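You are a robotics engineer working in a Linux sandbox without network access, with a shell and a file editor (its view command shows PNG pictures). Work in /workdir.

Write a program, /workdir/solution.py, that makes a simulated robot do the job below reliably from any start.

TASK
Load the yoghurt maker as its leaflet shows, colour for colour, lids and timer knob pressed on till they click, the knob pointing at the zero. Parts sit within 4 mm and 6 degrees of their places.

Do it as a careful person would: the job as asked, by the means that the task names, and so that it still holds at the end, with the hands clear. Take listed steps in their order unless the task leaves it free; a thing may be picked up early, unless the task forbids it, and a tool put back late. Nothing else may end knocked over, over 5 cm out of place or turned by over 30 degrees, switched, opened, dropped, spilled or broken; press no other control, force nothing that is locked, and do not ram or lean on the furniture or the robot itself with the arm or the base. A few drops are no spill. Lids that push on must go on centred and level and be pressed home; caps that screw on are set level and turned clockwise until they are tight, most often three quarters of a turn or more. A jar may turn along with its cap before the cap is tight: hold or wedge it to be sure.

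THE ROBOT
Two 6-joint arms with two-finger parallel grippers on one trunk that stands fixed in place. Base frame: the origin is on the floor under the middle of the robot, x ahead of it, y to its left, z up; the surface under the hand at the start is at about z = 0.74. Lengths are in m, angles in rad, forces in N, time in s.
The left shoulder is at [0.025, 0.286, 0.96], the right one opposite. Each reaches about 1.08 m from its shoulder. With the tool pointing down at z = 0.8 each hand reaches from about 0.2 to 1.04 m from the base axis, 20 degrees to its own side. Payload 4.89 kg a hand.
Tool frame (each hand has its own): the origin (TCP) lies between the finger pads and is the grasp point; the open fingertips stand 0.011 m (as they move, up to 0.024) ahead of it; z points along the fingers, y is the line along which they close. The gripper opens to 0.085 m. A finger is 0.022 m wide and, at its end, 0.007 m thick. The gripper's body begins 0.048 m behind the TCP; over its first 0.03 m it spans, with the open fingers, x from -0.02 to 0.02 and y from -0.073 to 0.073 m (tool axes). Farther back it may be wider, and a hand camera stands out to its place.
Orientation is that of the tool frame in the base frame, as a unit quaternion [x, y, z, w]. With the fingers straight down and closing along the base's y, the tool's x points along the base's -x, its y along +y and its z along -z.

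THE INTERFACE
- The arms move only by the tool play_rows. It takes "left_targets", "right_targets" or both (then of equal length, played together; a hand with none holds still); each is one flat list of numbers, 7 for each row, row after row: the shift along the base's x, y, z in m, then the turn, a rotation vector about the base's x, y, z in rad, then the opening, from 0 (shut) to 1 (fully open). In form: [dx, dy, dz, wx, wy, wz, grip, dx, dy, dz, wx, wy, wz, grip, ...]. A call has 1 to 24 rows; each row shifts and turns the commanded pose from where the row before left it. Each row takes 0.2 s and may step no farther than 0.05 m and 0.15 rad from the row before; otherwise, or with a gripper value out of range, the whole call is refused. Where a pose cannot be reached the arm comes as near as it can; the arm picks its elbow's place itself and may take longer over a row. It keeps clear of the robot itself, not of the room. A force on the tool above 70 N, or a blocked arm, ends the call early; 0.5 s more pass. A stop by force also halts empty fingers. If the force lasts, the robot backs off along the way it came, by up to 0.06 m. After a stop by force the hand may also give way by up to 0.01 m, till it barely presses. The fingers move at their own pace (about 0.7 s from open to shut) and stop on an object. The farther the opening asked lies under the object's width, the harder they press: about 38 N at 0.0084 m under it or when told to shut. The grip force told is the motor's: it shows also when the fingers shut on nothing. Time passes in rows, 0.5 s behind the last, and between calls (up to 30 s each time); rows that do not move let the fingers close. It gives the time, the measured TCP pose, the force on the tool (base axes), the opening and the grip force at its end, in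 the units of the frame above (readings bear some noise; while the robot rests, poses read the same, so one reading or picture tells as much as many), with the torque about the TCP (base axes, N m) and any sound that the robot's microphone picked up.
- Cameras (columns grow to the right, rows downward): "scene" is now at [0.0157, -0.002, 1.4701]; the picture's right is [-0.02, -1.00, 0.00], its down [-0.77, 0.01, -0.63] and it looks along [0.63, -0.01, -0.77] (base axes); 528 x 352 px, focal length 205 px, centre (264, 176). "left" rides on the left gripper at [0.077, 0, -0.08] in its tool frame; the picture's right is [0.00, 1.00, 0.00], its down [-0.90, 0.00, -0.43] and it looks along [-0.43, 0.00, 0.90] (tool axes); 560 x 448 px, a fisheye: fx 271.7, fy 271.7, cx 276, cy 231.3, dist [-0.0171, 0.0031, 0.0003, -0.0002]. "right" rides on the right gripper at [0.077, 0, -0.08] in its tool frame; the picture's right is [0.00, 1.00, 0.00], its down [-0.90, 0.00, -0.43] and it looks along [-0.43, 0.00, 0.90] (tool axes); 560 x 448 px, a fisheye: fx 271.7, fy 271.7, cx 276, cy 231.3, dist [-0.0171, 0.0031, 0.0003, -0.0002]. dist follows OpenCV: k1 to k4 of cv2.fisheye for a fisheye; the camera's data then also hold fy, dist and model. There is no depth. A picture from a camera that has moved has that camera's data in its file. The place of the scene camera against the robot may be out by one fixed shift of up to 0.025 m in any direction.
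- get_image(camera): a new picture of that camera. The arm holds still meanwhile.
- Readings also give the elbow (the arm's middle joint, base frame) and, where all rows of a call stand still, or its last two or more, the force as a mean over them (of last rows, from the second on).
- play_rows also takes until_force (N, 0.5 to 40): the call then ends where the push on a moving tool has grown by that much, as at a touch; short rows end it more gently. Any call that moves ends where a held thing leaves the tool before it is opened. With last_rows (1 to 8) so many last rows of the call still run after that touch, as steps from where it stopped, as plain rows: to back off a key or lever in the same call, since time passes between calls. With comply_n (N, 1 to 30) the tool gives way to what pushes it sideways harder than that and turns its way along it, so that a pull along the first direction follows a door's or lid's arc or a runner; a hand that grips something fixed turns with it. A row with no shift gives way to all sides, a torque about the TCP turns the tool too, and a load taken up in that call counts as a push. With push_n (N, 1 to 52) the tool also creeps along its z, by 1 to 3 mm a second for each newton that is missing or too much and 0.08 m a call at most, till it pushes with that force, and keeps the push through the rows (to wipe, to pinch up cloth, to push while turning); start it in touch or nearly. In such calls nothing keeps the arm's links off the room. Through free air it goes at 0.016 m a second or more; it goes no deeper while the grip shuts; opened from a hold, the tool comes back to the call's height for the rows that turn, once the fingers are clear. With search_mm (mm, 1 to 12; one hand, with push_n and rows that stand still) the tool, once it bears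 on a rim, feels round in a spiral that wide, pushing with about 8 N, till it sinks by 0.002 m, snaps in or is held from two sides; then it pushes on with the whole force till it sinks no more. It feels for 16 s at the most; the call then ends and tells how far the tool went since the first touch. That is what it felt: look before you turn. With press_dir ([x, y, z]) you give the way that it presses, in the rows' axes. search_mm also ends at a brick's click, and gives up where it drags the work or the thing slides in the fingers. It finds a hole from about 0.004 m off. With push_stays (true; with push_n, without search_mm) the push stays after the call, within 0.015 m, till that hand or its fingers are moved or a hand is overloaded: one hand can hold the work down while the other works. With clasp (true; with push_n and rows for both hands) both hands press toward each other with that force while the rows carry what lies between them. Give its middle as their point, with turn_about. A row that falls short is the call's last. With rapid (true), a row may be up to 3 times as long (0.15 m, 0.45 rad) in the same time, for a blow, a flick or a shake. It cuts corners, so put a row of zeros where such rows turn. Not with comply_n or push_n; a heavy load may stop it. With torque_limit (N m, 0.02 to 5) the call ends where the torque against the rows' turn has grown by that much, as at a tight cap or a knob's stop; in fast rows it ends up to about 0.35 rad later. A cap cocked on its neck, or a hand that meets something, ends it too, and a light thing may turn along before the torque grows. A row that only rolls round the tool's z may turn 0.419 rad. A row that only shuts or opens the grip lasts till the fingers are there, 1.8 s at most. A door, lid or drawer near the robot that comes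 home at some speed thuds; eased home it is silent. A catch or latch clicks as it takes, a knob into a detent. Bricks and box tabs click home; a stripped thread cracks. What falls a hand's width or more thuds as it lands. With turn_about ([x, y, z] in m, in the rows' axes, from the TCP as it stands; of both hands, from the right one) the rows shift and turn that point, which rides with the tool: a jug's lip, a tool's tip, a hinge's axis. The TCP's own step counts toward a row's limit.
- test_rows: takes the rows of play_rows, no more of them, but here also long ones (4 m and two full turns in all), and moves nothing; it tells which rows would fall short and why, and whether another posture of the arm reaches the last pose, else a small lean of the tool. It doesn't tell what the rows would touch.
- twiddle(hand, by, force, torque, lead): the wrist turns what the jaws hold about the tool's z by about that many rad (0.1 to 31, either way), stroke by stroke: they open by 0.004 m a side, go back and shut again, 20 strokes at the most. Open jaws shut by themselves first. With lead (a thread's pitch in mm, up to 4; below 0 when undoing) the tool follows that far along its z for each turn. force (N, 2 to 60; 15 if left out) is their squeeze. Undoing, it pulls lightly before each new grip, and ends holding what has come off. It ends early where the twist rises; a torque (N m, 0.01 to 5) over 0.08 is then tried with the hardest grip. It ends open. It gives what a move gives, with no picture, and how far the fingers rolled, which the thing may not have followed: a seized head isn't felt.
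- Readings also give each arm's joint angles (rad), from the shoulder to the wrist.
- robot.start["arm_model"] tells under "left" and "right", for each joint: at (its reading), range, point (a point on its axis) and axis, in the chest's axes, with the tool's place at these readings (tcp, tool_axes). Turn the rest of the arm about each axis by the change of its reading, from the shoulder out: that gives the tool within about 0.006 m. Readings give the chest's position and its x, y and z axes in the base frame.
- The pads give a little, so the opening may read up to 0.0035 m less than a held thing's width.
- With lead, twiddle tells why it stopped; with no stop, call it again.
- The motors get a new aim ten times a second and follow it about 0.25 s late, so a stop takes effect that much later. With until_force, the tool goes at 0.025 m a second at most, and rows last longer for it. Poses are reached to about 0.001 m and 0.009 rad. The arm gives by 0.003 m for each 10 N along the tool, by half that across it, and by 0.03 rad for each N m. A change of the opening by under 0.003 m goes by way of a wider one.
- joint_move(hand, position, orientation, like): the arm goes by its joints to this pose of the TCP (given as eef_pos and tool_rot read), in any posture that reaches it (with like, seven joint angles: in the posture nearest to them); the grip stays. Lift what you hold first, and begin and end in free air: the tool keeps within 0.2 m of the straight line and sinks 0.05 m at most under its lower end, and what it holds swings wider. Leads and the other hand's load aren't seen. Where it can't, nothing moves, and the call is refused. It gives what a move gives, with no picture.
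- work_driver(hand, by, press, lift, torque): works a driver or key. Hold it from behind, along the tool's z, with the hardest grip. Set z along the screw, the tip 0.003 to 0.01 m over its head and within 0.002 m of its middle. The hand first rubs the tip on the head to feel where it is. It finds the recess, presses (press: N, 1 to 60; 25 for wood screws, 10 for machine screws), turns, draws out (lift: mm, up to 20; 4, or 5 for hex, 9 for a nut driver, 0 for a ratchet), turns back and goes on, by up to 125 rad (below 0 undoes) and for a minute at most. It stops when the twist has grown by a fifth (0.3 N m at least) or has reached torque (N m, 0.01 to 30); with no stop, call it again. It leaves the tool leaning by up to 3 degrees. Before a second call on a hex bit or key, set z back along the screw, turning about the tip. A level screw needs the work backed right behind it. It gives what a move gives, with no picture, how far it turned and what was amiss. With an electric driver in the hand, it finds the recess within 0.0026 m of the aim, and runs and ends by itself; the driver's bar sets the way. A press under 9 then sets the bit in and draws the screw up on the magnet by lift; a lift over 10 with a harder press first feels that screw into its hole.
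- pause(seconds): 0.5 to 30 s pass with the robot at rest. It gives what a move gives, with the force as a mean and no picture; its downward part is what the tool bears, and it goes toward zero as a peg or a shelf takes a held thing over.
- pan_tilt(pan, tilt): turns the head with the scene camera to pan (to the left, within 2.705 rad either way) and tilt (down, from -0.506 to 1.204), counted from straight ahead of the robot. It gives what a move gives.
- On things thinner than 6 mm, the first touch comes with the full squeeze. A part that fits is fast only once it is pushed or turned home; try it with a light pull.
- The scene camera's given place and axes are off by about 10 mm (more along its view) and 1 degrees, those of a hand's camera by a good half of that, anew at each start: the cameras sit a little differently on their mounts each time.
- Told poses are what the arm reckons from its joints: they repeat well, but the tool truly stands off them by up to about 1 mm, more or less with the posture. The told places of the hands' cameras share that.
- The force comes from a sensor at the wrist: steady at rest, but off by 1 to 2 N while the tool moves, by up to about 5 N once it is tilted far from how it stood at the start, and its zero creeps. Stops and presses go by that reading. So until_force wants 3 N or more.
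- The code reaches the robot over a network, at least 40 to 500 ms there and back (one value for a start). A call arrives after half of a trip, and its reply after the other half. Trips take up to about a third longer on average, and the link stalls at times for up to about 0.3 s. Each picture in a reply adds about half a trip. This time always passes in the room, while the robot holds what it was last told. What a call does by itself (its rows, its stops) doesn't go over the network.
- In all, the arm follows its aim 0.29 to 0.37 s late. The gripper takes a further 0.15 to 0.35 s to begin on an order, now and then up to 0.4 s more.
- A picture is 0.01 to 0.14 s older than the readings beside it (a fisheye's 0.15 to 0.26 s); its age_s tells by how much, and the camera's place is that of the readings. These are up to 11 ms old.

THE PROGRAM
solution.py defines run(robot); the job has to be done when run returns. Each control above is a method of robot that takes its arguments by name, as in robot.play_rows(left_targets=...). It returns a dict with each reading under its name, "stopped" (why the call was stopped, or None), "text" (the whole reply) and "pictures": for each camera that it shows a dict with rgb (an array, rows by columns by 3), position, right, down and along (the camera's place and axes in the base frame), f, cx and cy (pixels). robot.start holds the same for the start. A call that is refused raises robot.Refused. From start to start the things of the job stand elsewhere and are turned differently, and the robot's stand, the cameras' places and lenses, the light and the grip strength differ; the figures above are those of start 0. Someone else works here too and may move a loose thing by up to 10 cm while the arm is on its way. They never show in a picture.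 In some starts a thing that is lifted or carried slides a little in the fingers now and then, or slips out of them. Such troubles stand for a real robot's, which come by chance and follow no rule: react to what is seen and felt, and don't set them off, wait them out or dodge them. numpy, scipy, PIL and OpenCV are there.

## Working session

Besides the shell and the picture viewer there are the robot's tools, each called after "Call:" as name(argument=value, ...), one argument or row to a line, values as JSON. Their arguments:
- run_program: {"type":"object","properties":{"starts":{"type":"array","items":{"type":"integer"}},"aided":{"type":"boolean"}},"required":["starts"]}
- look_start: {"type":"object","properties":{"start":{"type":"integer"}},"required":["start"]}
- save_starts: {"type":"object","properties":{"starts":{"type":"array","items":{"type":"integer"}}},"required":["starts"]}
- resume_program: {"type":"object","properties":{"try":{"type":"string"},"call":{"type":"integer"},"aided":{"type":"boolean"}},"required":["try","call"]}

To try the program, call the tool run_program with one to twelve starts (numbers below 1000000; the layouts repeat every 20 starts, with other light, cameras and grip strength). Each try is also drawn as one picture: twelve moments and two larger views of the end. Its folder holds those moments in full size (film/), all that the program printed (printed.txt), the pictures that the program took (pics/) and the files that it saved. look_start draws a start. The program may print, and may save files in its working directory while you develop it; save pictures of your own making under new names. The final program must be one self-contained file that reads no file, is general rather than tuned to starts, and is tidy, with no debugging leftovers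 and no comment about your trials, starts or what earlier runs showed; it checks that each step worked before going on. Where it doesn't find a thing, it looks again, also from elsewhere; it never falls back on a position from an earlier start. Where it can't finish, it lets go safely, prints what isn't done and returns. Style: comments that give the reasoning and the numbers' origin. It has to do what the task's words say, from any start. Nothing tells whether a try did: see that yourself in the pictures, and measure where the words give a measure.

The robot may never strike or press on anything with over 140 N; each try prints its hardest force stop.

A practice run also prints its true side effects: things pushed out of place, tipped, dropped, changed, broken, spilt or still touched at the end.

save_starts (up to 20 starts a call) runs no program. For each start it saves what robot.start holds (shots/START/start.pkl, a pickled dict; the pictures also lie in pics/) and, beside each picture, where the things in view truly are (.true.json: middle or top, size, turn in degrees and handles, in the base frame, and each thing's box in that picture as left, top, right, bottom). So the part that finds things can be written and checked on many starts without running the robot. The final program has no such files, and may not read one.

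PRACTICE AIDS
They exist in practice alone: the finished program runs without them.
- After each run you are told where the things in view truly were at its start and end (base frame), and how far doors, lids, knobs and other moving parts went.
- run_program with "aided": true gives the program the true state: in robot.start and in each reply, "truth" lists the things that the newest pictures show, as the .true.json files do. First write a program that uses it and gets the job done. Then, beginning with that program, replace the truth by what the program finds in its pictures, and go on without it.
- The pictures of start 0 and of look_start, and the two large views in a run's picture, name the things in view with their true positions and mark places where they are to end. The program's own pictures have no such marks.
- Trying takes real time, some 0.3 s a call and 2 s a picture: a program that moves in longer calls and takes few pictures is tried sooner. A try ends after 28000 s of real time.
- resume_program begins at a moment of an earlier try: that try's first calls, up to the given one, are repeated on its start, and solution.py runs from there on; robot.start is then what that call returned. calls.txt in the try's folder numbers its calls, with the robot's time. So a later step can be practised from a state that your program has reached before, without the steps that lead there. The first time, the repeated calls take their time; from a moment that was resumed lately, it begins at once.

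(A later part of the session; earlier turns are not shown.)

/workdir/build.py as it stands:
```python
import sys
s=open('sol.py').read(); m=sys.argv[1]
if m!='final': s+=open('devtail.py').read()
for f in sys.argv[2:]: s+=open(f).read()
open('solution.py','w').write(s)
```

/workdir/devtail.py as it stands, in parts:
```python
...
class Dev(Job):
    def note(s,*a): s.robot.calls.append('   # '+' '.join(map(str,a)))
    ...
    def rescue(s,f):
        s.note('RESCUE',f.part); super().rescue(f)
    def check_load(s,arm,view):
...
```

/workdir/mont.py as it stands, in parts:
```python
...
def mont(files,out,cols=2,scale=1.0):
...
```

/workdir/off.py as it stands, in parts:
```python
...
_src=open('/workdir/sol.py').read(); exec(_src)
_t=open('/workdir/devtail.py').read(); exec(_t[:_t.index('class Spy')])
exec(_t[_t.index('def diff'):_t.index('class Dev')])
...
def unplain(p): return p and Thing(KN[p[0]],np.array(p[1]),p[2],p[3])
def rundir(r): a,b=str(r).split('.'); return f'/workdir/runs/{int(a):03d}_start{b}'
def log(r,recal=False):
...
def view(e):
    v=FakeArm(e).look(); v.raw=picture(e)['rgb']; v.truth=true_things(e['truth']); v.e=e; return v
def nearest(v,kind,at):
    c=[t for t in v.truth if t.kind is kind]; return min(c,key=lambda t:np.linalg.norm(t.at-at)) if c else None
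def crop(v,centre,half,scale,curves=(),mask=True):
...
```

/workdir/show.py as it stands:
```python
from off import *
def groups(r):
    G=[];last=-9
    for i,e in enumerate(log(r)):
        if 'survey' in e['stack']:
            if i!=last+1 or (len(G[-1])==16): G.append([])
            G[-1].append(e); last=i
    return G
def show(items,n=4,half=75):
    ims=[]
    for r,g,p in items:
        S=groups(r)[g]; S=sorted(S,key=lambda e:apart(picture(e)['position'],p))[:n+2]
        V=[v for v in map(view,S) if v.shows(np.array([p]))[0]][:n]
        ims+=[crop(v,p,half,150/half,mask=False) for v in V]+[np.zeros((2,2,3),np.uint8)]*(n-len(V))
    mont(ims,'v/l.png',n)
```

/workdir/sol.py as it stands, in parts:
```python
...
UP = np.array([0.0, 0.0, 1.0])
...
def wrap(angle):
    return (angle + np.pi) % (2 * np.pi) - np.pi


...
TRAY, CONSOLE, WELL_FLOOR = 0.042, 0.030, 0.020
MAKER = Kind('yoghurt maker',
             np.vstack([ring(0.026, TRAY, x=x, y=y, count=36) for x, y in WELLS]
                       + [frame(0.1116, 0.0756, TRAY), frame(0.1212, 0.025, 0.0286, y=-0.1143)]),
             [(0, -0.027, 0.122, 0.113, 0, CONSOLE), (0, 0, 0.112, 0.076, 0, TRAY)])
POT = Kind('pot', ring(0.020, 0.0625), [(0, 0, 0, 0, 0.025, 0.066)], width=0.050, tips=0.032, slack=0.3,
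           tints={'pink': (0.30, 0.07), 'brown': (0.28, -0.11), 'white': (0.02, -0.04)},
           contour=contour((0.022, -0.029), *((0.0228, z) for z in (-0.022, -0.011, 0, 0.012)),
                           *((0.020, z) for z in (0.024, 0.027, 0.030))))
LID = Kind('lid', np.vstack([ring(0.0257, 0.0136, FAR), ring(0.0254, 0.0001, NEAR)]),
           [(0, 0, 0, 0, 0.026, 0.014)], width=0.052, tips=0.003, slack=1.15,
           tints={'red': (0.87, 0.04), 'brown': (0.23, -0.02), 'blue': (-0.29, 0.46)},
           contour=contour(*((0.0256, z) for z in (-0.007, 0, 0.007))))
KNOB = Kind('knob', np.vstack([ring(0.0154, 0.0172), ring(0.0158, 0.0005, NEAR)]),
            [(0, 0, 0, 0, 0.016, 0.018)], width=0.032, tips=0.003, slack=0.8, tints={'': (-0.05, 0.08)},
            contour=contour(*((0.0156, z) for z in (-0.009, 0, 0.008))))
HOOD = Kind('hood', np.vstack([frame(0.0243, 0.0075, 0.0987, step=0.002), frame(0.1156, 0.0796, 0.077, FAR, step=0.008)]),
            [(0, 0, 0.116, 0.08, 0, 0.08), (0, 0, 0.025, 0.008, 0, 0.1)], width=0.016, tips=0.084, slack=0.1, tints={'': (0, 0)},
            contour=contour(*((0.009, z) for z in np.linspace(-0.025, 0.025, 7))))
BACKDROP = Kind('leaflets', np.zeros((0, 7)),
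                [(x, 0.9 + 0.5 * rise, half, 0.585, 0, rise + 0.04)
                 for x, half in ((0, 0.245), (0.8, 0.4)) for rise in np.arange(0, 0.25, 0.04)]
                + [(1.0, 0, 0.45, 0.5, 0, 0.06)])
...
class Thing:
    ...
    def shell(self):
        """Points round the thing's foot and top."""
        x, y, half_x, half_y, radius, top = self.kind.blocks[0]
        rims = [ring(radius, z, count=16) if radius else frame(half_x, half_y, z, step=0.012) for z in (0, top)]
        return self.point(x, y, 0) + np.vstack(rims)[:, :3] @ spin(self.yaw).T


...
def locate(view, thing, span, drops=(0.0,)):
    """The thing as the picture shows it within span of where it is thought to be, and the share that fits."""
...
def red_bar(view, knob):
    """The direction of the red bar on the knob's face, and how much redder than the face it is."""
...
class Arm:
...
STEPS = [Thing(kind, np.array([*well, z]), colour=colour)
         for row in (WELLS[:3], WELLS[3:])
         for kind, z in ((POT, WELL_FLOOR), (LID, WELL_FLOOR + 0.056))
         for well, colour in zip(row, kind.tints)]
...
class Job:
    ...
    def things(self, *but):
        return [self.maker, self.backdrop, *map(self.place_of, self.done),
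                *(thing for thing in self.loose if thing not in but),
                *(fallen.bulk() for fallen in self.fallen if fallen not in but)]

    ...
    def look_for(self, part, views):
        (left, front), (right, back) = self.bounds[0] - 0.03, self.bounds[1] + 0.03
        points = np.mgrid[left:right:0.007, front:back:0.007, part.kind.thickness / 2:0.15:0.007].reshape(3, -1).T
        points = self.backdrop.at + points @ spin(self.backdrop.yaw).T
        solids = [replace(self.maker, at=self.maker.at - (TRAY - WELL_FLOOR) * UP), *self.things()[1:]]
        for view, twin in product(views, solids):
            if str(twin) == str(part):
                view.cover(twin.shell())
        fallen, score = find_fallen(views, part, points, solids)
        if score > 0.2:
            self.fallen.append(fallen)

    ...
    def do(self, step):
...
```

Call:
run_program(
  starts=[42,54,50],
  aided=true,
)

```text
start 42: the program ran to its end; ended at 202 s after 115 calls; force stops 0; side effects: none; picture: runs/023_start42/film.png
truly, at the start (base frame, m): pink yoghurt pot middle [0.342, 0.025, 0.773], turned 133.0 degrees; brown yoghurt pot middle [0.379, -0.062, 0.773], turned 78.0 degrees; white yoghurt pot middle [0.441, 0.107, 0.773], turned 157.0 degrees; pink yoghurt pot middle [0.523, 0.18, 0.773], turned -124.0 degrees; brown yoghurt pot middle [0.654, 0.258, 0.773], turned 128.0 degrees; white yoghurt pot middle [0.464, -0.004, 0.773], turned 164.0 degrees; clear hood middle [0.768, 0.085, 0.79], turned -53.0 degrees; red pot lid middle [0.931, -0.134, 0.747], turned 130.0 degrees; brown pot lid middle [0.847, -0.345, 0.747], turned -171.0 degrees; blue pot lid middle [0.718, -0.32, 0.747], turned 13.0 degrees; red pot lid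 middle [0.785, -0.407, 0.747], turned 126.0 degrees; brown pot lid middle [0.833, -0.207, 0.747], turned -170.0 degrees; blue pot lid middle [0.976, -0.237, 0.747], turned -157.0 degrees; timer knob middle [0.861, -0.069, 0.749], turned 2.0 degrees; yoghurt maker middle [0.636, -0.1, 0.761], turned -45.0 degrees
truly, at the end (base frame, m): pink yoghurt pot middle [0.342, 0.025, 0.773], turned 133.0 degrees; brown yoghurt pot middle [0.379, -0.062, 0.773], turned 78.0 degrees; white yoghurt pot middle [0.441, 0.107, 0.773], turned 157.0 degrees; pink yoghurt pot middle [0.523, 0.18, 0.773], turned -124.0 degrees; brown yoghurt pot middle [0.654, 0.258, 0.773], turned 128.0 degrees; white yoghurt pot middle [0.464, -0.004, 0.773], turned 164.0 degrees; clear hood middle [0.768, 0.085, 0.79], turned -53.0 degrees; red pot lid middle [0.931, -0.134, 0.747], turned 130.0 degrees; brown pot lid middle [0.847, -0.345, 0.747], turned -171.0 degrees; blue pot lid middle [0.718, -0.32, 0.747], turned 13.0 degrees; red pot lid middle [0.785, -0.407, 0.747], turned 126.0 degrees; brown pot lid middle [0.833, -0.207, 0.747], turned -170.0 degrees; blue pot lid middle [0.976, -0.237, 0.747], turned -157.0 degrees; timer knob middle [0.613, -0.2, 0.78], turned -37.0 degrees
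truly, parts that move: pizza box lid flap turns from 90 (shut) to 0 (open) degrees: 0 at the start, 0 to 0 on the way, 0 at the end; pizza box left lid wing turns from 90 (shut) to 0 (open) degrees: 0 at the start, 0 to 0 on the way, 0 at the end; pizza box right lid wing turns from 90 (shut) to 0 (open) degrees: 0 at the start, 0 to 0 on the way, 0 at the end
offset 8.0
err -7.2 [(np.float64(-37.0), array([ 0.613, -0.2  ,  0.771]))]
stopped in row 3 (right hand): the torque grew by the amount asked; the commanded pose is now the measured one [-0.08, -0.04, -0.1] , 1.0]]
head pan, tilt: [-0.002, 0.885]
stopped in row 3 (right hand): the torque grew by the amount asked; the commanded pose is now the measured one
err -7.3 [(np.float64(-37.0), array([ 0.613, -0.2  ,  0.771]))]
done 1 calls 115 pics 28 fails 0 wall 133 cpu 12

start 54: the program ran to its end; ended at 248 s after 130 calls; force stops 0; side effects: none; picture: runs/023_start54/film.png
truly, at the start (base frame, m): pink yoghurt pot middle [0.304, 0.13, 0.773], turned -126.0 degrees; brown yoghurt pot middle [0.362, 0.062, 0.773], turned 48.0 degrees; white yoghurt pot middle [0.472, 0.261, 0.773], turned -66.0 degrees; pink yoghurt pot middle [0.622, 0.243, 0.773], turned 153.0 degrees; brown yoghurt pot middle [0.546, 0.343, 0.773], turned 147.0 degrees; white yoghurt pot middle [0.441, 0.132, 0.773], turned -32.0 degrees; clear hood middle [0.77, 0.155, 0.79], turned 134.0 degrees; red pot lid middle [0.827, -0.076, 0.747], turned -99.0 degrees; brown pot lid middle [0.9, -0.175, 0.747], turned -154.0 degrees; blue pot lid middle [0.673, -0.287, 0.747], turned 24.0 degrees; red pot lid middle [0.731, -0.113, 0.747], turned -39.0 degrees; brown pot lid middle [0.744, -0.216, 0.747], turned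 144.0 degrees; blue pot lid middle [0.918, 0.062, 0.747], turned 156.0 degrees; timer knob middle [0.875, -0.01, 0.749], turned -161.0 degrees; yoghurt maker middle [0.6, 0.006, 0.761], turned -45.0 degrees; yoghurt maker leaflet middle [0.915, 0.322, 0.873], turned -45.0 degrees
truly, at the end (base frame, m): pink yoghurt pot middle [0.304, 0.13, 0.773], turned -126.0 degrees; brown yoghurt pot middle [0.362, 0.062, 0.773], turned 48.0 degrees; white yoghurt pot middle [0.472, 0.261, 0.773], turned -66.0 degrees; pink yoghurt pot middle [0.622, 0.243, 0.773], turned 153.0 degrees; brown yoghurt pot middle [0.546, 0.343, 0.773], turned 147.0 degrees; white yoghurt pot middle [0.441, 0.132, 0.773], turned -32.0 degrees; clear hood middle [0.77, 0.155, 0.79], turned 134.0 degrees; red pot lid middle [0.827, -0.076, 0.747], turned -99.0 degrees; brown pot lid middle [0.9, -0.175, 0.747], turned -154.0 degrees; blue pot lid middle [0.673, -0.287, 0.747], turned 24.0 degrees; red pot lid middle [0.731, -0.113, 0.747], turned -39.0 degrees; brown pot lid middle [0.744, -0.216, 0.747], turned 144.0 degrees; blue pot lid middle [0.918, 0.062, 0.747], turned 156.0 degrees; timer knob middle [0.578, -0.094, 0.78], turned -26.0 degrees
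truly, parts that move: pizza box lid flap turns from 90 (shut) to 0 (open) degrees: 0 at the start, 0 to 0 on the way, 0 at the end; pizza box left lid wing turns from 90 (shut) to 0 (open) degrees: 0 at the start, 0 to 0 on the way, 0 at the end; pizza box right lid wing turns from 90 (shut) to 0 (open) degrees: 0 at the start, 0 to 0 on the way, 0 at the end
offset 20.0
err -19.1 [(np.float64(-26.0), array([ 0.578, -0.094,  0.771]))]
stopped in row 2 (right hand): the torque grew by the amount asked; the commanded pose is now the measured one [-0.01, -0.08, -0.66] 0.0, 1.0]]
head pan, tilt: [0.0, 0.885]
stopped in row 2 (right hand): the torque grew by the amount asked; the commanded pose is now the measured one
err -19.5 [(np.float64(-26.0), array([ 0.578, -0.094,  0.771]))]
done 1 calls 130 pics 30 fails 0 wall 157 cpu 14

start 50: the program ran to its end; ended at 189 s after 108 calls; force stops 0; side effects: none; picture: runs/023_start50/film.png
truly, at the start (base frame, m): pink yoghurt pot middle [0.327, 0.206, 0.773], turned 178.0 degrees; brown yoghurt pot middle [0.432, 0.151, 0.773], turned 120.0 degrees; white yoghurt pot middle [0.628, 0.373, 0.773], turned -18.0 degrees; pink yoghurt pot middle [0.586, 0.305, 0.773], turned 135.0 degrees; brown yoghurt pot middle [0.49, 0.355, 0.773], turned -161.0 degrees; white yoghurt pot middle [0.404, 0.252, 0.773], turned 30.0 degrees; clear hood middle [0.759, 0.237, 0.79], turned 133.0 degrees; red pot lid middle [0.804, 0.048, 0.747], turned 47.0 degrees; brown pot lid middle [0.817, -0.197, 0.747], turned 28.0 degrees; blue pot lid middle [0.641, -0.163, 0.747], turned 39.0 degrees; red pot lid middle [0.775, -0.12, 0.747], turned -35.0 degrees; brown pot lid middle [0.705, -0.063, 0.747], turned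 131.0 degrees; blue pot lid middle [0.953, 0.099, 0.747], turned -31.0 degrees; timer knob middle [0.869, 0.086, 0.749], turned 112.0 degrees; yoghurt maker middle [0.6, 0.077, 0.761], turned -45.0 degrees
truly, at the end (base frame, m): pink yoghurt pot middle [0.327, 0.206, 0.773], turned 178.0 degrees; brown yoghurt pot middle [0.432, 0.151, 0.773], turned 120.0 degrees; white yoghurt pot middle [0.628, 0.373, 0.773], turned -18.0 degrees; pink yoghurt pot middle [0.586, 0.305, 0.773], turned 135.0 degrees; brown yoghurt pot middle [0.49, 0.355, 0.773], turned -161.0 degrees; white yoghurt pot middle [0.404, 0.252, 0.773], turned 30.0 degrees; clear hood middle [0.759, 0.237, 0.79], turned 133.0 degrees; red pot lid middle [0.804, 0.048, 0.747], turned 47.0 degrees; brown pot lid middle [0.817, -0.197, 0.747], turned 28.0 degrees; blue pot lid middle [0.641, -0.163, 0.747], turned 39.0 degrees; red pot lid middle [0.775, -0.12, 0.747], turned -35.0 degrees; brown pot lid middle [0.705, -0.063, 0.747], turned 131.0 degrees; blue pot lid middle [0.953, 0.099, 0.747], turned -31.0 degrees; timer knob middle [0.87, 0.086, 0.749], turned 113.0 degrees; yoghurt maker middle [0.601, 0.077, 0.761], turned -45.0 degrees; yoghurt maker leaflet middle [0.915, 0.392, 0.873], turned -45.0 degrees
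truly, parts that move: pizza box lid flap turns from 90 (shut) to 0 (open) degrees: 0 at the start, 0 to 0 on the way, 0 at the end; pizza box left lid wing turns from 90 (shut) to 0 (open) degrees: 0 at the start, 0 to 0 on the way, 0 at the end; pizza box lid turns from 90 (shut) to 0 (open) degrees: 0 at the start, 0 to 0 on the way, 0 at the end
offset 50.0
the knob did not go home
done 0 calls 108 pics 26 fails 0 wall 127 cpu 12
```

```bash
cd /workdir && cat > ev8.py <<'E'
from show import *
ims=[]
runs=[f'{int(d.split("/")[-1][:3])}.{d.split("start")[-1]}' for d in sorted(glob.glob('runs/01[3-6]*')+glob.glob('runs/023*'))]
for r in runs:
    L=log(r)
    for i,e in enumerate(L):
        if e['stack'][0]=='insert' and e['load'] and e['load'][0]=='knob':
            v=view(e); held=unplain(e['load']); t=nearest(v,KNOB,held.at); seen,sh=locate(v,held,0.007,(0,0.004,0.008,0.012)); y,st=red_bar(v,seen)
            m=nearest(v,MAKER,held.at); end=[nearest(view(x),KNOB,held.at) for x in L[i+1:]]; end=[x for x in end if x]
            print(r,e['cam'],'prior %.1f est %.1f'%(np.degrees(wrap(held.yaw-t.yaw)),np.degrees(wrap(y-t.yaw))),'str %.2f sh %.2f'%(st,sh),((seen.at-t.at)*1000).round(1),'tilt',t.tilt,'end',end and round(np.degrees(wrap(end[-1].yaw-np.pi-m.yaw))))
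            ims.append(crop(v,seen.at+0.018*UP,60,1.6))
mont(ims,'v/l.png',6)
E
python3 ev8.py
```

```text
13.2 right prior -0.9 est 0.1 str 0.13 sh 0.60 [ 0.2  0.1 -0.1] tilt 1 end 0
13.3 right prior -0.2 est 0.7 str 0.11 sh 0.66 [-0.4 -0.1  0.1] tilt 1 end 0
13.5 right prior 6.4 est -0.4 str 0.14 sh 0.72 [-0.1 -0.6  0.1] tilt 1 end 0
14.10 left prior 8.8 est -0.1 str 0.17 sh 0.64 [-0.2  0.3  0.5] tilt 0 end 0
14.12 right prior 0.6 est 0.2 str 0.15 sh 0.67 [-0.2 -0.1 -0.1] tilt 0 end 0
14.13 right prior -10.3 est -0.7 str 0.11 sh 0.67 [-0.5  0.5  0.7] tilt 1 end 0
14.14 left prior 0.6 est 0.4 str 0.12 sh 0.63 [ 0.8 -0.6 -0.3] tilt 0 end 0
14.15 right prior 0.3 est -0.1 str 0.15 sh 0.64 [0.9 0.4 1.4] tilt 0 end 1
14.17 right prior 8.0 est 0.1 str 0.16 sh 0.67 [0.3 0.4 0.3] tilt 1 end 0
14.6 left prior -0.2 est -0.4 str 0.14 sh 0.68 [-0.5  0.1  0.4] tilt 0 end 0
16.21 left prior -0.1 est 0.2 str 0.15 sh 0.72 [ 0.4 -0.2  1. ] tilt 0 end 0
16.24 right prior -15.3 est 0.3 str 0.13 sh 0.64 [-0.2 -0.  -0.1] tilt 0 end -1
16.27 left prior -1.3 est 0.0 str 0.13 sh 0.70 [ 0.3 -0.4  0.5] tilt 0 end 0
16.28 right prior 0.1 est 1.3 str 0.14 sh 0.70 [ 0.1 -0.2 -0.1] tilt 0 end -2
23.42 right prior -0.9 est 0.1 str 0.12 sh 0.54 [0.6 0.1 0.9] tilt 1 end 8
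23.50 left prior -0.8 est -0.6 str 0.14 sh 0.62 [-0.4  0.6  0.9] tilt 0 end []
23.54 right prior -0.9 est 0.6 str 0.12 sh 0.69 [ 0.3 -0.4  0.1] tilt 0 end 19
```

View /workdir/v/l.png

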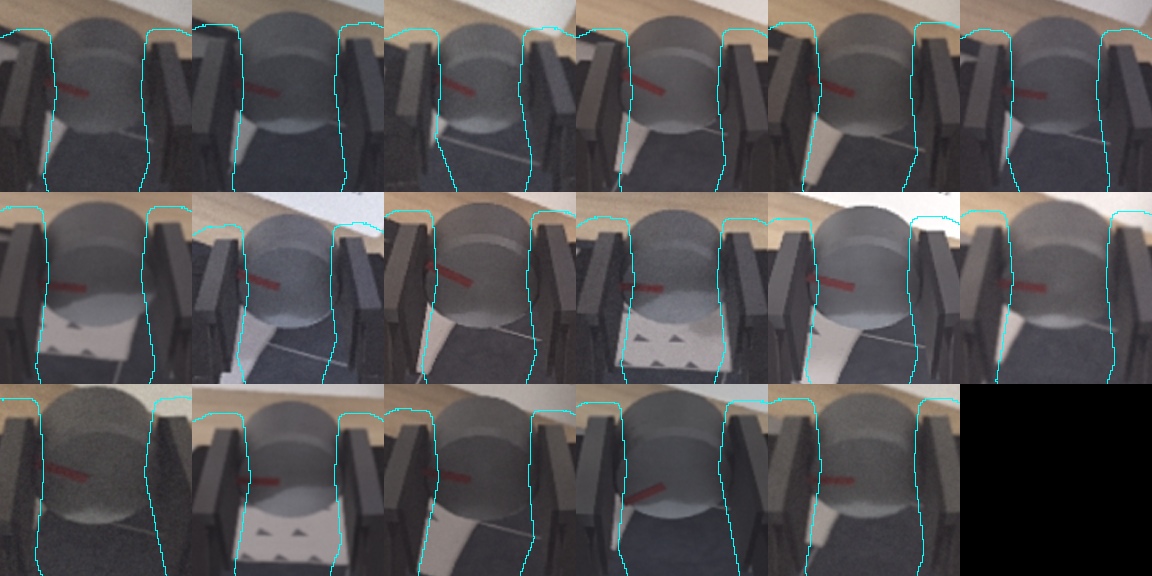

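```bash
cd /workdir && sed -i 's/^SEED=2; LO=0.45; ONLY=.*/SEED=3; LO=0.45; ONLY=(0,1,3,4,12,13); WHICH=ONLY/' drop.py && python3 - <<'E'
s=open('/workdir/devtail.py').read()
s=s.replace("        s.note('RESCUE',f.part); super().rescue(f)","""        s.note('RESCUE',f.part); pr=s.plan_rescue
        def plan(f):
            a,take,w,put=r=pr(f); print(' rescue',f.part,a.side,w,round(np.degrees(take.lean)),round(np.degrees(put.lean))); return r
        s.plan_rescue=plan
        try: super().rescue(f)
        finally: del s.plan_rescue""")
open('/workdir/devtail.py','w').write(s)
E
python3 build.py log drop.py
```

```text
(no output)
```

Call:
run_program(
  starts=[35,36,37,39],
  aided=true,
)

```text
start 35: the program ran to its end; ended at 1433 s after 859 calls; force stops 0; side effects: none; picture: runs/024_start35/film.png
truly, at the start (base frame, m): pink yoghurt pot middle [0.382, 0.257, 0.773], turned 89.0 degrees; brown yoghurt pot middle [0.382, 0.12, 0.773], turned 46.0 degrees; white yoghurt pot middle [0.43, 0.18, 0.773], turned 0.0 degrees; pink yoghurt pot middle [0.497, 0.233, 0.773], turned 59.0 degrees; brown yoghurt pot middle [0.293, 0.176, 0.773], turned 127.0 degrees; white yoghurt pot middle [0.468, 0.341, 0.773], turned 41.0 degrees; clear hood middle [0.72, 0.192, 0.79], turned 134.0 degrees; red pot lid middle [0.79, 0.002, 0.747], turned 64.0 degrees; brown pot lid middle [0.781, -0.163, 0.747], turned -48.0 degrees; blue pot lid middle [0.631, -0.17, 0.747], turned 65.0 degrees; red pot lid middle [0.693, -0.237, 0.747], turned -170.0 degrees; brown pot lid middle [0.722, -0.068, 0.747], turned 149.0 degrees; blue pot lid middle [0.828, -0.094, 0.747], turned -114.0 degrees; timer knob middle [0.887, 0.013, 0.749], turned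 -8.0 degrees; yoghurt maker middle [0.565, 0.042, 0.761], turned -45.0 degrees; yoghurt maker leaflet middle [0.81, 0.403, 0.873], turned -46.0 degrees
truly, at the end (base frame, m): pink yoghurt pot middle [0.48, 0.196, 0.773], turned 158.0 degrees; brown yoghurt pot middle [0.611, 0.086, 0.793], turned -10.0 degrees; white yoghurt pot middle [0.424, 0.179, 0.773], turned -1.0 degrees; pink yoghurt pot middle [0.559, 0.138, 0.793], turned 89.0 degrees; brown yoghurt pot middle [0.586, 0.351, 0.773], turned 26.0 degrees; white yoghurt pot middle [0.468, 0.341, 0.773], turned 41.0 degrees; clear hood middle [0.617, 0.134, 0.82], turned 138.0 degrees; red pot lid middle [0.559, 0.138, 0.823], turned -167.0 degrees; brown pot lid middle [0.611, 0.086, 0.823], turned -63.0 degrees; blue pot lid middle [0.631, -0.17, 0.747], turned 65.0 degrees; red pot lid middle [0.652, -0.101, 0.747], turned -127.0 degrees; brown pot lid middle [0.749, -0.029, 0.747], turned 173.0 degrees; blue pot lid middle [0.828, -0.094, 0.747], turned -114.0 degrees; timer knob middle [0.542, -0.059, 0.78], turned -45.0 degrees
truly, parts that move: pizza box lid flap turns from 90 (shut) to 0 (open) degrees: 0 at the start, 0 to 0 on the way, 0 at the end; pizza box left lid wing turns from 90 (shut) to 0 (open) degrees: 0 at the start, 0 to 0 on the way, 0 at the end; pizza box right lid wing turns from 90 (shut) to 0 (open) degrees: 0 at the start, 0 to 0 on the way, 0 at the end; pizza box lid turns from 90 (shut) to 0 (open) degrees: 0 at the start, 0 to 0 on the way, 0 at the end
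dropped pink pot at [-0.098  0.031  0.064]
pink pot: dropped
dropped brown pot at [0.02  0.001 0.064]
brown pot: dropped
fallen brown pot 0.40 [0.517 0.071 0.814] [ 0.06 -0.    1.  ] (array([-1., -0., -1.]), 0)
 rescue brown pot right 0.05 0 0
brown pot: the brown pot is not where it should be
dropped red lid at [ 0.081 -0.037  0.064]
red lid: dropped
dropped brown lid at [0.001 0.036 0.107]
brown lid: dropped
fallen brown lid 0.51 [0.657 0.021 0.79 ] [ 0.09 -0.07  0.99] (array([-1.,  0.,  1.]), 0)
 rescue brown lid left 0.052 0 5
dropped knob at [0.198 0.13  0.022]
knob: dropped
dropped hood at [0.001 0.018 0.064]
hood: dropped
fallen hood 0.52 [ 0.581 -0.099  0.768] [-0.76 -0.62  0.21] (array([ -36., -233.,  -92.]), 16)
 rescue hood left 0.016 0 10
hood: the fingers did not close on the hood
fallen hood 0.53 [ 0.582 -0.1    0.767] [-0.72 -0.65  0.24] (array([ -35., -234.,  -93.]), 16)
 rescue hood left 0.016 0 15
hood: the fingers did not close on the hood
fallen hood 0.50 [ 0.581 -0.099  0.768] [-0.72 -0.65  0.24] (array([ -36., -233.,  -92.]), 16)
 rescue hood left 0.016 0 15
hood: the fingers did not close on the hood
fallen hood 0.52 [ 0.58  -0.099  0.768] [-0.75 -0.63  0.23] (array([ -37., -233.,  -92.]), 16)
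 rescue hood left 0.016 0 10
hood: the fingers did not close on the hood
done 5 calls 859 pics 200 fails 0 wall 800 cpu 154

start 36: the program ran to its end; ended at 1001 s after 500 calls; force stops 0; side effects: yog jar1 broken; spilled 66 ml or g; something was spilt; picture: runs/024_start36/film.png
truly, at the start (base frame, m): pink yoghurt pot middle [0.553, 0.141, 0.773], turned 171.0 degrees; brown yoghurt pot middle [0.481, -0.06, 0.773], turned 133.0 degrees; white yoghurt pot middle [0.738, 0.181, 0.773], turned -82.0 degrees; pink yoghurt pot middle [0.447, 0.046, 0.773], turned 104.0 degrees; brown yoghurt pot middle [0.647, 0.218, 0.773], turned 85.0 degrees; white yoghurt pot middle [0.621, 0.091, 0.773], turned -129.0 degrees; clear hood middle [0.86, 0.06, 0.79], turned 131.0 degrees; red pot lid middle [0.989, -0.182, 0.747], turned 29.0 degrees; brown pot lid middle [0.907, -0.308, 0.747], turned -36.0 degrees; blue pot lid middle [0.751, -0.33, 0.747], turned -33.0 degrees; red pot lid middle [0.838, -0.377, 0.747], turned 153.0 degrees; brown pot lid middle [0.859, -0.245, 0.747], turned 149.0 degrees; blue pot lid middle [1.092, -0.201, 0.747], turned 97.0 degrees; timer knob middle [0.985, -0.054, 0.749], turned -32.0 degrees; yoghurt maker middle [0.706, -0.1, 0.761], turned -45.0 degrees; yoghurt maker leaflet middle [0.988, 0.231, 0.873], turned -46.0 degrees
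truly, at the end (base frame, m): pink yoghurt pot middle [0.553, 0.141, 0.773], turned 171.0 degrees; brown yoghurt pot middle [-8.543, -3.664, -59.991], turned 132.0 degrees; white yoghurt pot middle [0.738, 0.181, 0.773], turned -82.0 degrees; pink yoghurt pot middle [0.7, -0.004, 0.793], turned -50.0 degrees; brown yoghurt pot middle [0.647, 0.218, 0.773], turned 85.0 degrees; white yoghurt pot middle [0.621, 0.091, 0.773], turned -129.0 degrees; clear hood middle [0.86, 0.06, 0.79], turned 131.0 degrees; red pot lid middle [0.989, -0.182, 0.747], turned 29.0 degrees; brown pot lid middle [0.907, -0.308, 0.747], turned -36.0 degrees; blue pot lid middle [0.751, -0.33, 0.747], turned -33.0 degrees; red pot lid middle [0.838, -0.377, 0.747], turned 153.0 degrees; brown pot lid middle [0.859, -0.245, 0.747], turned 149.0 degrees; blue pot lid middle [1.092, -0.201, 0.747], turned 97.0 degrees; timer knob middle [0.985, -0.054, 0.749], turned -32.0 degrees
truly, parts that move: pizza box lid flap turns from 90 (shut) to 0 (open) degrees: 0 at the start, 0 to 0 on the way, 0 at the end; pizza box left lid wing turns from 90 (shut) to 0 (open) degrees: 0 at the start, 0 to 0 on the way, 0 at the end; pizza box lid turns from 90 (shut) to 0 (open) degrees: 0 at the start, 0 to 0 on the way, 0 at the end
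dropped pink pot at [-0.081  0.029  0.064]
pink pot: dropped
fallen pink pot 0.53 [ 0.676 -0.002  0.814] [0.01 0.01 1.  ] (array([ 0., -1., -1.]), 0)
 rescue pink pot left 0.05 0 0
dropped brown pot at [-0.009 -0.03   0.064]
brown pot: dropped
fallen brown pot 0.24 [ 0.901 -0.301  0.774] [ 0.15 -0.51 -0.85] (array([ 201., -297.,  -19.]), 0)
 rescue brown pot right 0.05 0 55
brown pot: the fingers did not close on the brown pot
fallen brown pot 0.23 [ 0.901 -0.3    0.774] [ 0.15 -0.51 -0.84] (array([ 201., -296.,  -19.]), 0)
 rescue brown pot right 0.05 0 55
brown pot: the fingers did not close on the brown pot
fallen brown pot 0.24 [ 0.901 -0.301  0.774] [ 0.16 -0.5  -0.85] (array([ 201., -297.,  -19.]), 0)
 rescue brown pot right 0.05 0 55
brown pot: the fingers did not close on the brown pot
fallen brown pot 0.24 [ 0.901 -0.3    0.775] [ 0.16 -0.5  -0.85] (array([ 201., -296.,  -18.]), 0)
 rescue brown pot right 0.05 0 -60
brown pot: the fingers did not close on the brown pot
done 1 calls 500 pics 119 fails 0 wall 563 cpu 117

start 37: the program ran to its end; ended at 1971 s after 956 calls; force stops 0; side effects: none; picture: runs/024_start37/film.png
truly, at the start (base frame, m): pink yoghurt pot middle [0.397, 0.096, 0.773], turned 136.0 degrees; brown yoghurt pot middle [0.39, -0.009, 0.773], turned 144.0 degrees; white yoghurt pot middle [0.533, 0.127, 0.773], turned -42.0 degrees; pink yoghurt pot middle [0.444, 0.152, 0.773], turned 143.0 degrees; brown yoghurt pot middle [0.615, 0.198, 0.773], turned -109.0 degrees; white yoghurt pot middle [0.479, 0.07, 0.773], turned 124.0 degrees; clear hood middle [0.769, 0.102, 0.79], turned 133.0 degrees; red pot lid middle [0.832, -0.178, 0.747], turned 127.0 degrees; brown pot lid middle [0.854, -0.27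, 0.747], turned 171.0 degrees; blue pot lid middle [0.651, -0.276, 0.747], turned 100.0 degrees; red pot lid middle [0.703, -0.335, 0.747], turned 137.0 degrees; brown pot lid middle [0.718, -0.204, 0.747], turned -81.0 degrees; blue pot lid middle [0.88, -0.08, 0.747], turned 104.0 degrees; timer knob middle [0.944, 0.005, 0.749], turned -69.0 degrees; yoghurt maker middle [0.6, -0.064, 0.761], turned -45.0 degrees; yoghurt maker leaflet middle [0.868, 0.291, 0.873], turned -44.0 degrees
truly, at the end (base frame, m): pink yoghurt pot middle [0.594, 0.031, 0.793], turned -66.0 degrees; brown yoghurt pot middle [0.646, -0.018, 0.794], turned 172.0 degrees; white yoghurt pot middle [0.533, 0.127, 0.773], turned -42.0 degrees; pink yoghurt pot middle [0.444, 0.152, 0.773], turned 143.0 degrees; brown yoghurt pot middle [0.615, 0.198, 0.773], turned -109.0 degrees; white yoghurt pot middle [0.478, 0.071, 0.773], turned 124.0 degrees; clear hood middle [0.676, 0.027, 0.82], turned 139.0 degrees; red pot lid middle [0.832, -0.178, 0.747], turned 127.0 degrees; brown pot lid middle [0.647, -0.018, 0.824], turned 78.0 degrees; blue pot lid middle [0.651, -0.276, 0.747], turned 100.0 degrees; red pot lid middle [0.594, 0.031, 0.823], turned -63.0 degrees; brown pot lid middle [0.718, -0.204, 0.747], turned -81.0 degrees; blue pot lid middle [0.88, -0.08, 0.747], turned 104.0 degrees; timer knob middle [0.578, -0.165, 0.78], turned -45.0 degrees
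truly, parts that move: pizza box lid flap turns from 90 (shut) to 0 (open) degrees: 0 at the start, 0 to 0 on the way, 0 at the end; pizza box left lid wing turns from 90 (shut) to 0 (open) degrees: 0 at the start, 0 to 0 on the way, 0 at the end; pizza box right lid wing turns from 90 (shut) to 0 (open) degrees: 0 at the start, 0 to 0 on the way, 0 at the end; pizza box lid turns from 90 (shut) to 0 (open) degrees: 0 at the start, 0 to 0 on the way, 0 at the end
dropped pink pot at [-0.133  0.005  0.088]
pink pot: dropped
fallen pink pot 0.58 [0.516 0.035 0.802] [ 0.68 -0.68  0.29] (array([-1.,  1., -1.]), 74)
 rescue pink pot left 0.05 -40 30
dropped brown pot at [-0.005  0.004  0.068]
brown pot: dropped
fallen brown pot 0.46 [ 0.538 -0.057  0.814] [0.07 0.03 1.  ] (array([-3., -1., -1.]), 0)
 rescue brown pot right 0.05 -5 0
dropped red lid at [-0.055  0.027  0.108]
red lid: dropped
fallen red lid 0.45 [ 0.623 -0.071  0.79 ] [ 0.35 -0.14  0.93] (array([ 0., -1.,  1.]), 0)
 rescue red lid right 0.052 0 15
dropped brown lid at [0.    0.036 0.108]
brown lid: dropped
fallen brown lid 0.69 [ 0.696 -0.073  0.782] [0.15 0.27 0.95] (array([ 0.,  0., -1.]), 45)
 rescue brown lid right 0.052 0 15
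dropped knob at [0.182 0.096 0.022]
knob: dropped
dropped hood at [0.    0.035 0.064]
hood: dropped
fallen hood 0.53 [ 0.617 -0.206  0.766] [-0.71 -0.67  0.22] (array([ -59., -233.,  -94.]), 20)
 rescue hood right 0.016 0 10
hood: the fingers did not close on the hood
fallen hood 0.53 [ 0.458 -0.047  0.766] [-0.67 -0.7   0.25] (array([-218.,  -74.,  -94.]), 20)
 rescue hood right 0.016 0 15
hood: the fingers did not close on the hood
fallen hood 0.51 [ 0.618 -0.207  0.764] [-0.72 -0.68  0.14] (array([ -58., -234.,  -96.]), 20)
hood: the fingers cannot get at the fallen hood
fallen hood 0.53 [ 0.459 -0.048  0.765] [-0.71 -0.68  0.17] (array([-217.,  -75.,  -95.]), 20)
hood: the fingers cannot get at the fallen hood
done 5 calls 956 pics 220 fails 0 wall 1068 cpu 185

start 39: the program ran to its end; ended at 1745 s after 903 calls; force stops 0; side effects: none; picture: runs/024_start39/film.png
truly, at the start (base frame, m): pink yoghurt pot middle [0.424, 0.054, 0.773], turned 142.0 degrees; brown yoghurt pot middle [0.533, 0.04, 0.773], turned 103.0 degrees; white yoghurt pot middle [0.509, 0.15, 0.773], turned 154.0 degrees; pink yoghurt pot middle [0.559, 0.219, 0.773], turned 82.0 degrees; brown yoghurt pot middle [0.64, 0.273, 0.773], turned -61.0 degrees; white yoghurt pot middle [0.616, 0.146, 0.773], turned 150.0 degrees; clear hood middle [0.807, 0.104, 0.79], turned 137.0 degrees; red pot lid middle [0.869, -0.124, 0.747], turned 151.0 degrees; brown pot lid middle [0.945, -0.267, 0.747], turned 84.0 degrees; blue pot lid middle [0.756, -0.268, 0.747], turned 2.0 degrees; red pot lid middle [0.844, -0.32, 0.747], turned -76.0 degrees; brown pot lid middle [0.824, -0.203, 0.747], turned 129.0 degrees; blue pot lid middle [1.013, -0.094, 0.747],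 turned -127.0 degrees; timer knob middle [0.961, -0.036, 0.749], turned -105.0 degrees; yoghurt maker middle [0.671, -0.064, 0.761], turned -45.0 degrees; pizza box lid flap middle [0.996, -0.337, 0.741], turned to 0.0 degrees (shut 90.0, open 0.0)
truly, at the end (base frame, m): pink yoghurt pot middle [0.962, -0.191, 0.773], turned 122.0 degrees; brown yoghurt pot middle [0.717, -0.02, 0.793], turned 90.0 degrees; white yoghurt pot middle [0.509, 0.15, 0.773], turned 154.0 degrees; pink yoghurt pot middle [0.665, 0.031, 0.793], turned -171.0 degrees; brown yoghurt pot middle [0.64, 0.273, 0.773], turned -61.0 degrees; white yoghurt pot middle [0.619, 0.15, 0.773], turned 151.0 degrees; clear hood middle [0.807, 0.104, 0.79], turned 137.0 degrees; red pot lid middle [0.665, 0.031, 0.823], turned -103.0 degrees; brown pot lid middle [0.945, -0.267, 0.747], turned 84.0 degrees; blue pot lid middle [0.756, -0.268, 0.747], turned 2.0 degrees; red pot lid middle [0.777, -0.176, 0.747], turned -13.0 degrees; brown pot lid middle [0.717, -0.02, 0.823], turned 58.0 degrees; blue pot lid middle [1.013, -0.094, 0.747], turned -127.0 degrees; timer knob middle [0.896, -0.131, 0.756], turned -138.0 degrees
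truly, parts that move: pizza box lid flap turns from 90 (shut) to 0 (open) degrees: 0 at the start, 0 to 0 on the way, 0 at the end; pizza box left lid wing turns from 90 (shut) to 0 (open) degrees: 0 at the start, 0 to 0 on the way, 0 at the end; pizza box lid turns from 90 (shut) to 0 (open) degrees: 0 at the start, 0 to 0 on the way, 0 at the end; pizza box right lid wing turns from 90 (shut) to 0 (open) degrees: 0 at the start, 0 to 0 on the way, 0 at the end
dropped pink pot at [-0.124 -0.008  0.088]
pink pot: dropped
fallen pink pot 0.44 [0.563 0.106 0.766] [0.74 0.67 0.01] (array([-1.,  1.,  1.]), 90)
 rescue pink pot right 0.05 -30 55
pink pot: the right hand was stopped: stopped in row 9 (right hand): the held thing left the tool; the commanded pose is now the measured one
fallen pink pot 0.43 [0.563 0.117 0.765] [0.74 0.68 0.  ] (array([-1., -0., -0.]), 90)
 rescue pink pot right 0.05 -30 55
slid 0 pink pot [ 0.4  0.3 -5.4] 0
dropped brown pot at [-0.01   0.001  0.076]
brown pot: dropped
fallen brown pot 0.38 [ 0.61  -0.011  0.801] [-0.28  0.46  0.84] (array([ 1., -0., -2.]), 32)
 rescue brown pot left 0.05 0 -30
dropped red lid at [ 0.07  -0.01   0.064]
red lid: dropped
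dropped brown lid at [-0.     0.036  0.108]
brown lid: dropped
fallen brown lid 0.41 [ 0.754 -0.084  0.788] [-0.05 -0.09  1.  ] (array([-0., -0., -1.]), 0)
 rescue brown lid right 0.052 0 -5
dropped knob at [0.185 0.068 0.023]
knob: dropped
fallen knob 0.38 [ 0.631 -0.091  0.773] [-0.67 -0.54  0.52] (array([-265.,   40.,   17.]), 84)
 rescue knob right 0.032 20 -40
knob: the right hand was stopped: stopped in row 11 (right hand): the force on the tool changed by as much as was asked; the commanded pose now lies on the row's line, as far along as the tool got
fallen knob 0.39 [ 0.687 -0.148  0.773] [-0.6  -0.61  0.52] (array([-209.,  -17.,   17.]), 84)
 rescue knob right 0.032 20 -40
knob: the fingers did not close on the knob
fallen knob 0.38 [ 0.685 -0.145  0.774] [-0.63 -0.6   0.49] (array([-211.,  -14.,   18.]), 84)
 rescue knob right 0.032 20 -40
knob: the fingers did not close on the knob
fallen knob 0.39 [ 0.631 -0.092  0.773] [-0.67 -0.53  0.52] (array([-265.,   39.,   17.]), 84)
 rescue knob right 0.032 20 -40
knob: the fingers did not close on the knob
done 4 calls 903 pics 207 fails 0 wall 966 cpu 189
```

```bash
cd /workdir && python3 -c "
from show import *
for r in ('24.35','24.37','24.39','24.36'): print(r,[(len(g),len(g[0]['done'])) for g in groups(r)])
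show([('24.35',-4,[0.617,0.134,0.84]),('24.37',-4,[0.676,0.027,0.84]),('24.39',-4,[0.896,-0.131,0.756]),('24.39',-4,[0.631,-0.091,0.773])],4,90)"
```

```text
24.35 [(8, 0), (8, 0), (16, 1), (8, 1), (8, 1), (8, 2), (16, 3), (8, 3), (8, 4), (16, 5), (16, 5), (16, 5), (16, 5)]
24.37 [(8, 0), (16, 0), (8, 0), (16, 1), (8, 1), (16, 2), (8, 2), (16, 3), (8, 3), (8, 4), (16, 5), (16, 5), (16, 5), (16, 5)]
24.39 [(8, 0), (16, 0), (16, 0), (8, 0), (16, 1), (8, 1), (8, 2), (16, 3), (8, 3), (16, 4), (16, 4), (16, 4), (16, 4)]
24.36 [(8, 0), (16, 0), (8, 0), (16, 1), (16, 1), (16, 1), (16, 1)]
```

View /workdir/v/l.png

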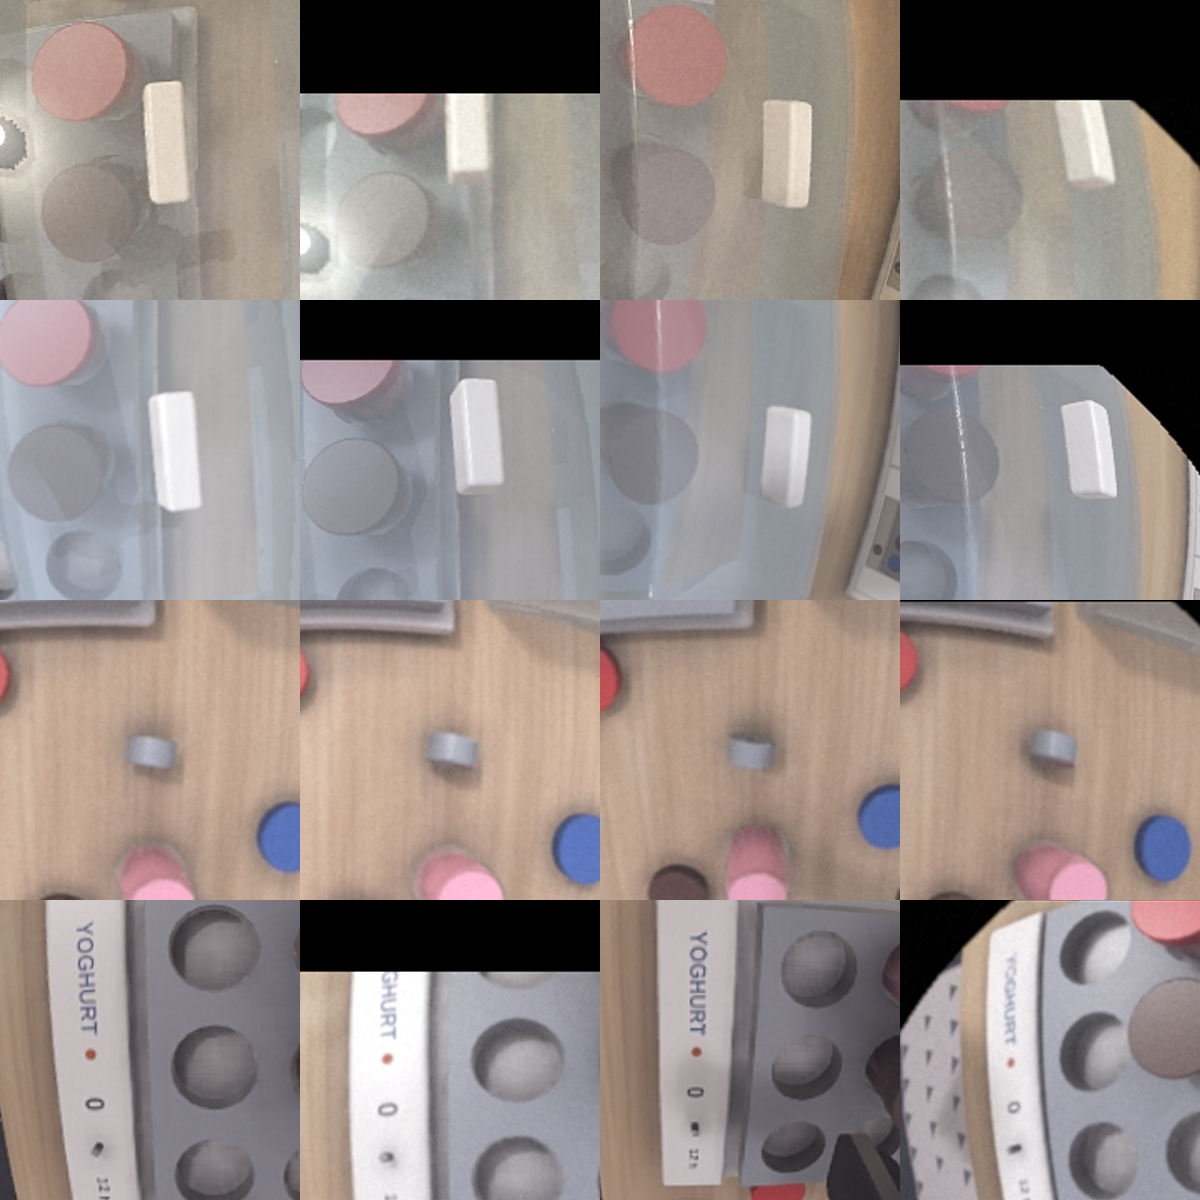

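```bash
cd /workdir && python3 - <<'E'
s=open('sol.py').read()
def rep(a,b,n=1):
    global s
    assert s.count(a)==n,(a,s.count(a)); s=s.replace(a,b)
rep('''        points = np.mgrid[left:right:0.007, front:back:0.007, part.kind.thickness / 2:0.15:0.007]''','''        lowest = HOOD.tips if part.kind is HOOD else part.kind.thickness / 2
        points = np.mgrid[left:right:0.007, front:back:0.007, lowest:lowest + 0.12:0.007]''')
rep('''        solids = [replace(self.maker, at=self.maker.at - (TRAY - WELL_FLOOR) * UP), *self.things()[1:]]
''','''        sunk = TRAY - WELL_FLOOR if part.kind in (POT, LID) else 0
        solids = [replace(self.maker, at=self.maker.at - sunk * UP), *self.things()[1:]]
''')
open('sol.py','w').write(s)
E
python3 ev6.py 24.35:-4 24.37:-4 24.39:-4 24.36:-1 24.37:5 24.37:7 24.35:6 24.39:7
cat > mkresume.py <<'E'
from show import *
r,g=sys.argv[1].split(':'); S=groups(r)[int(g)]; L=log(r)
e0=[e for e in L if e['stack'][0] in('pick','rescue')][0]; b=replace(unplain(e0['maker']),kind=BACKDROP)
local=[b.local(p) for t in (unplain(e0['maker']),*map(unplain,e0['loose'])) for p in t.shell()]
cal={c:[e for e in L if e['cam']==c][-1] for c in('left','right')}
st=dict(maker=S[0]['maker'],back=e0['maker'],bounds=[np.min(local,0)[:2].tolist(),np.max(local,0)[:2].tolist()],done=S[0]['done'],loose=S[0]['loose'],active=S[0]['cam'],
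  cal={c:(e['mount'].tolist(),e['cast'].tolist()) for c,e in cal.items()})
open('resume.py','w').write(f'''
ST={st!r}
ONLY={sys.argv[2]}
KN={{k.name:k for k in (POT,LID,KNOB,HOOD,MAKER)}}
def unplain(p): return p and Thing(KN[p[0]],np.array(p[1]),p[2],p[3])
_init=Arm.__init__
def init(s,robot,side):
    robot.start.setdefault('arm_model',{{'left':{{'point':[[0.06,0.42,0]]}},'right':{{'point':[[0.06,-0.42,0]]}}}}); _init(s,robot,side)
Arm.__init__=init
def setup(job):
    def begin():
        job.maker=unplain(ST['maker']); job.backdrop=replace(unplain(ST['back']),kind=BACKDROP); job.bounds=[np.array(b) for b in ST['bounds']]
        job.done=[STEPS[i] for i in ST['done']]; job.loose=[unplain(p) for p in ST['loose']]; job.active=job.left if ST['active']=='left' else job.right
        for a in job.arms: a.mount,a.cast=map(np.array,ST['cal'][a.side])
    job.begin=begin; do=job.do
    job.do=lambda step: do(step) if STEPS.index(step) in ONLY and step not in job.done else None
''')
print(rundir(r).split('/')[-1],S[0]['n']-1)
E
python3 mkresume.py 24.35:-4 '(13,)'; python3 build.py log resume.py
```

```text
24.35:-4 hood 0.35 [-0.033  0.087  0.121] [ 0.74 -0.66  0.09] err [ 5. 11.  1.] tilt 16 5s | left w 0.016 lean 0->-5 to [-0.02  0.19  0.1 ] 6s
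24.37:-4 hood 0.44 [-0.014  0.104  0.114] [ 0.76 -0.65  0.02] err [ 6. 10. -6.] tilt 20 5s | left w 0.016 lean 0->0 to [0.  0.2 0.1] 5s
24.39:-4 knob 0.35 [0.205 0.084 0.017] [-0.65  0.76  0.01] err [-1.  1.  1.] tilt 84 4s | right w 0.032 lean 25->-65 to [ 0.28 -0.06  0.03] 5s
24.36:-1 brown pot 0.23 [ 0.278 -0.031  0.035] [ 0.14 -0.52 -0.84] err [ 200. -295.  -18.] tilt 0 6s | right w 0.05 lean 0->55 to [0.18 0.06 0.05] 8s
24.37:5 red lid 0.45 [ 0.021 -0.015  0.048] [ 0.32 -0.02  0.95] err [ 0. -1. -1.] tilt 0 4s | right w 0.052 lean 0->15 to [0.16 0.04 0.04] 10s
24.37:7 brown lid 0.68 [0.074 0.035 0.043] [0.18 0.23 0.96] err [ 0. -0.  0.] tilt 45 4s | left w 0.052 lean 0->-15 to [0.18 0.04 0.05] 11s
24.35:6 brown lid 0.52 [0.08  0.024 0.05 ] [ 0.11 -0.06  0.99] err [-1.  0.  1.] tilt 0 4s | left w 0.052 lean 0->5 to [0.18 0.01 0.05] 13s
24.39:7 brown lid 0.41 [0.073 0.017 0.048] [-0.03 -0.09  1.  ] err [-0. -0. -1.] tilt 0 4s | right w 0.052 lean 0->-5 to [0.17 0.07 0.05] 11s
024_start35 595
```

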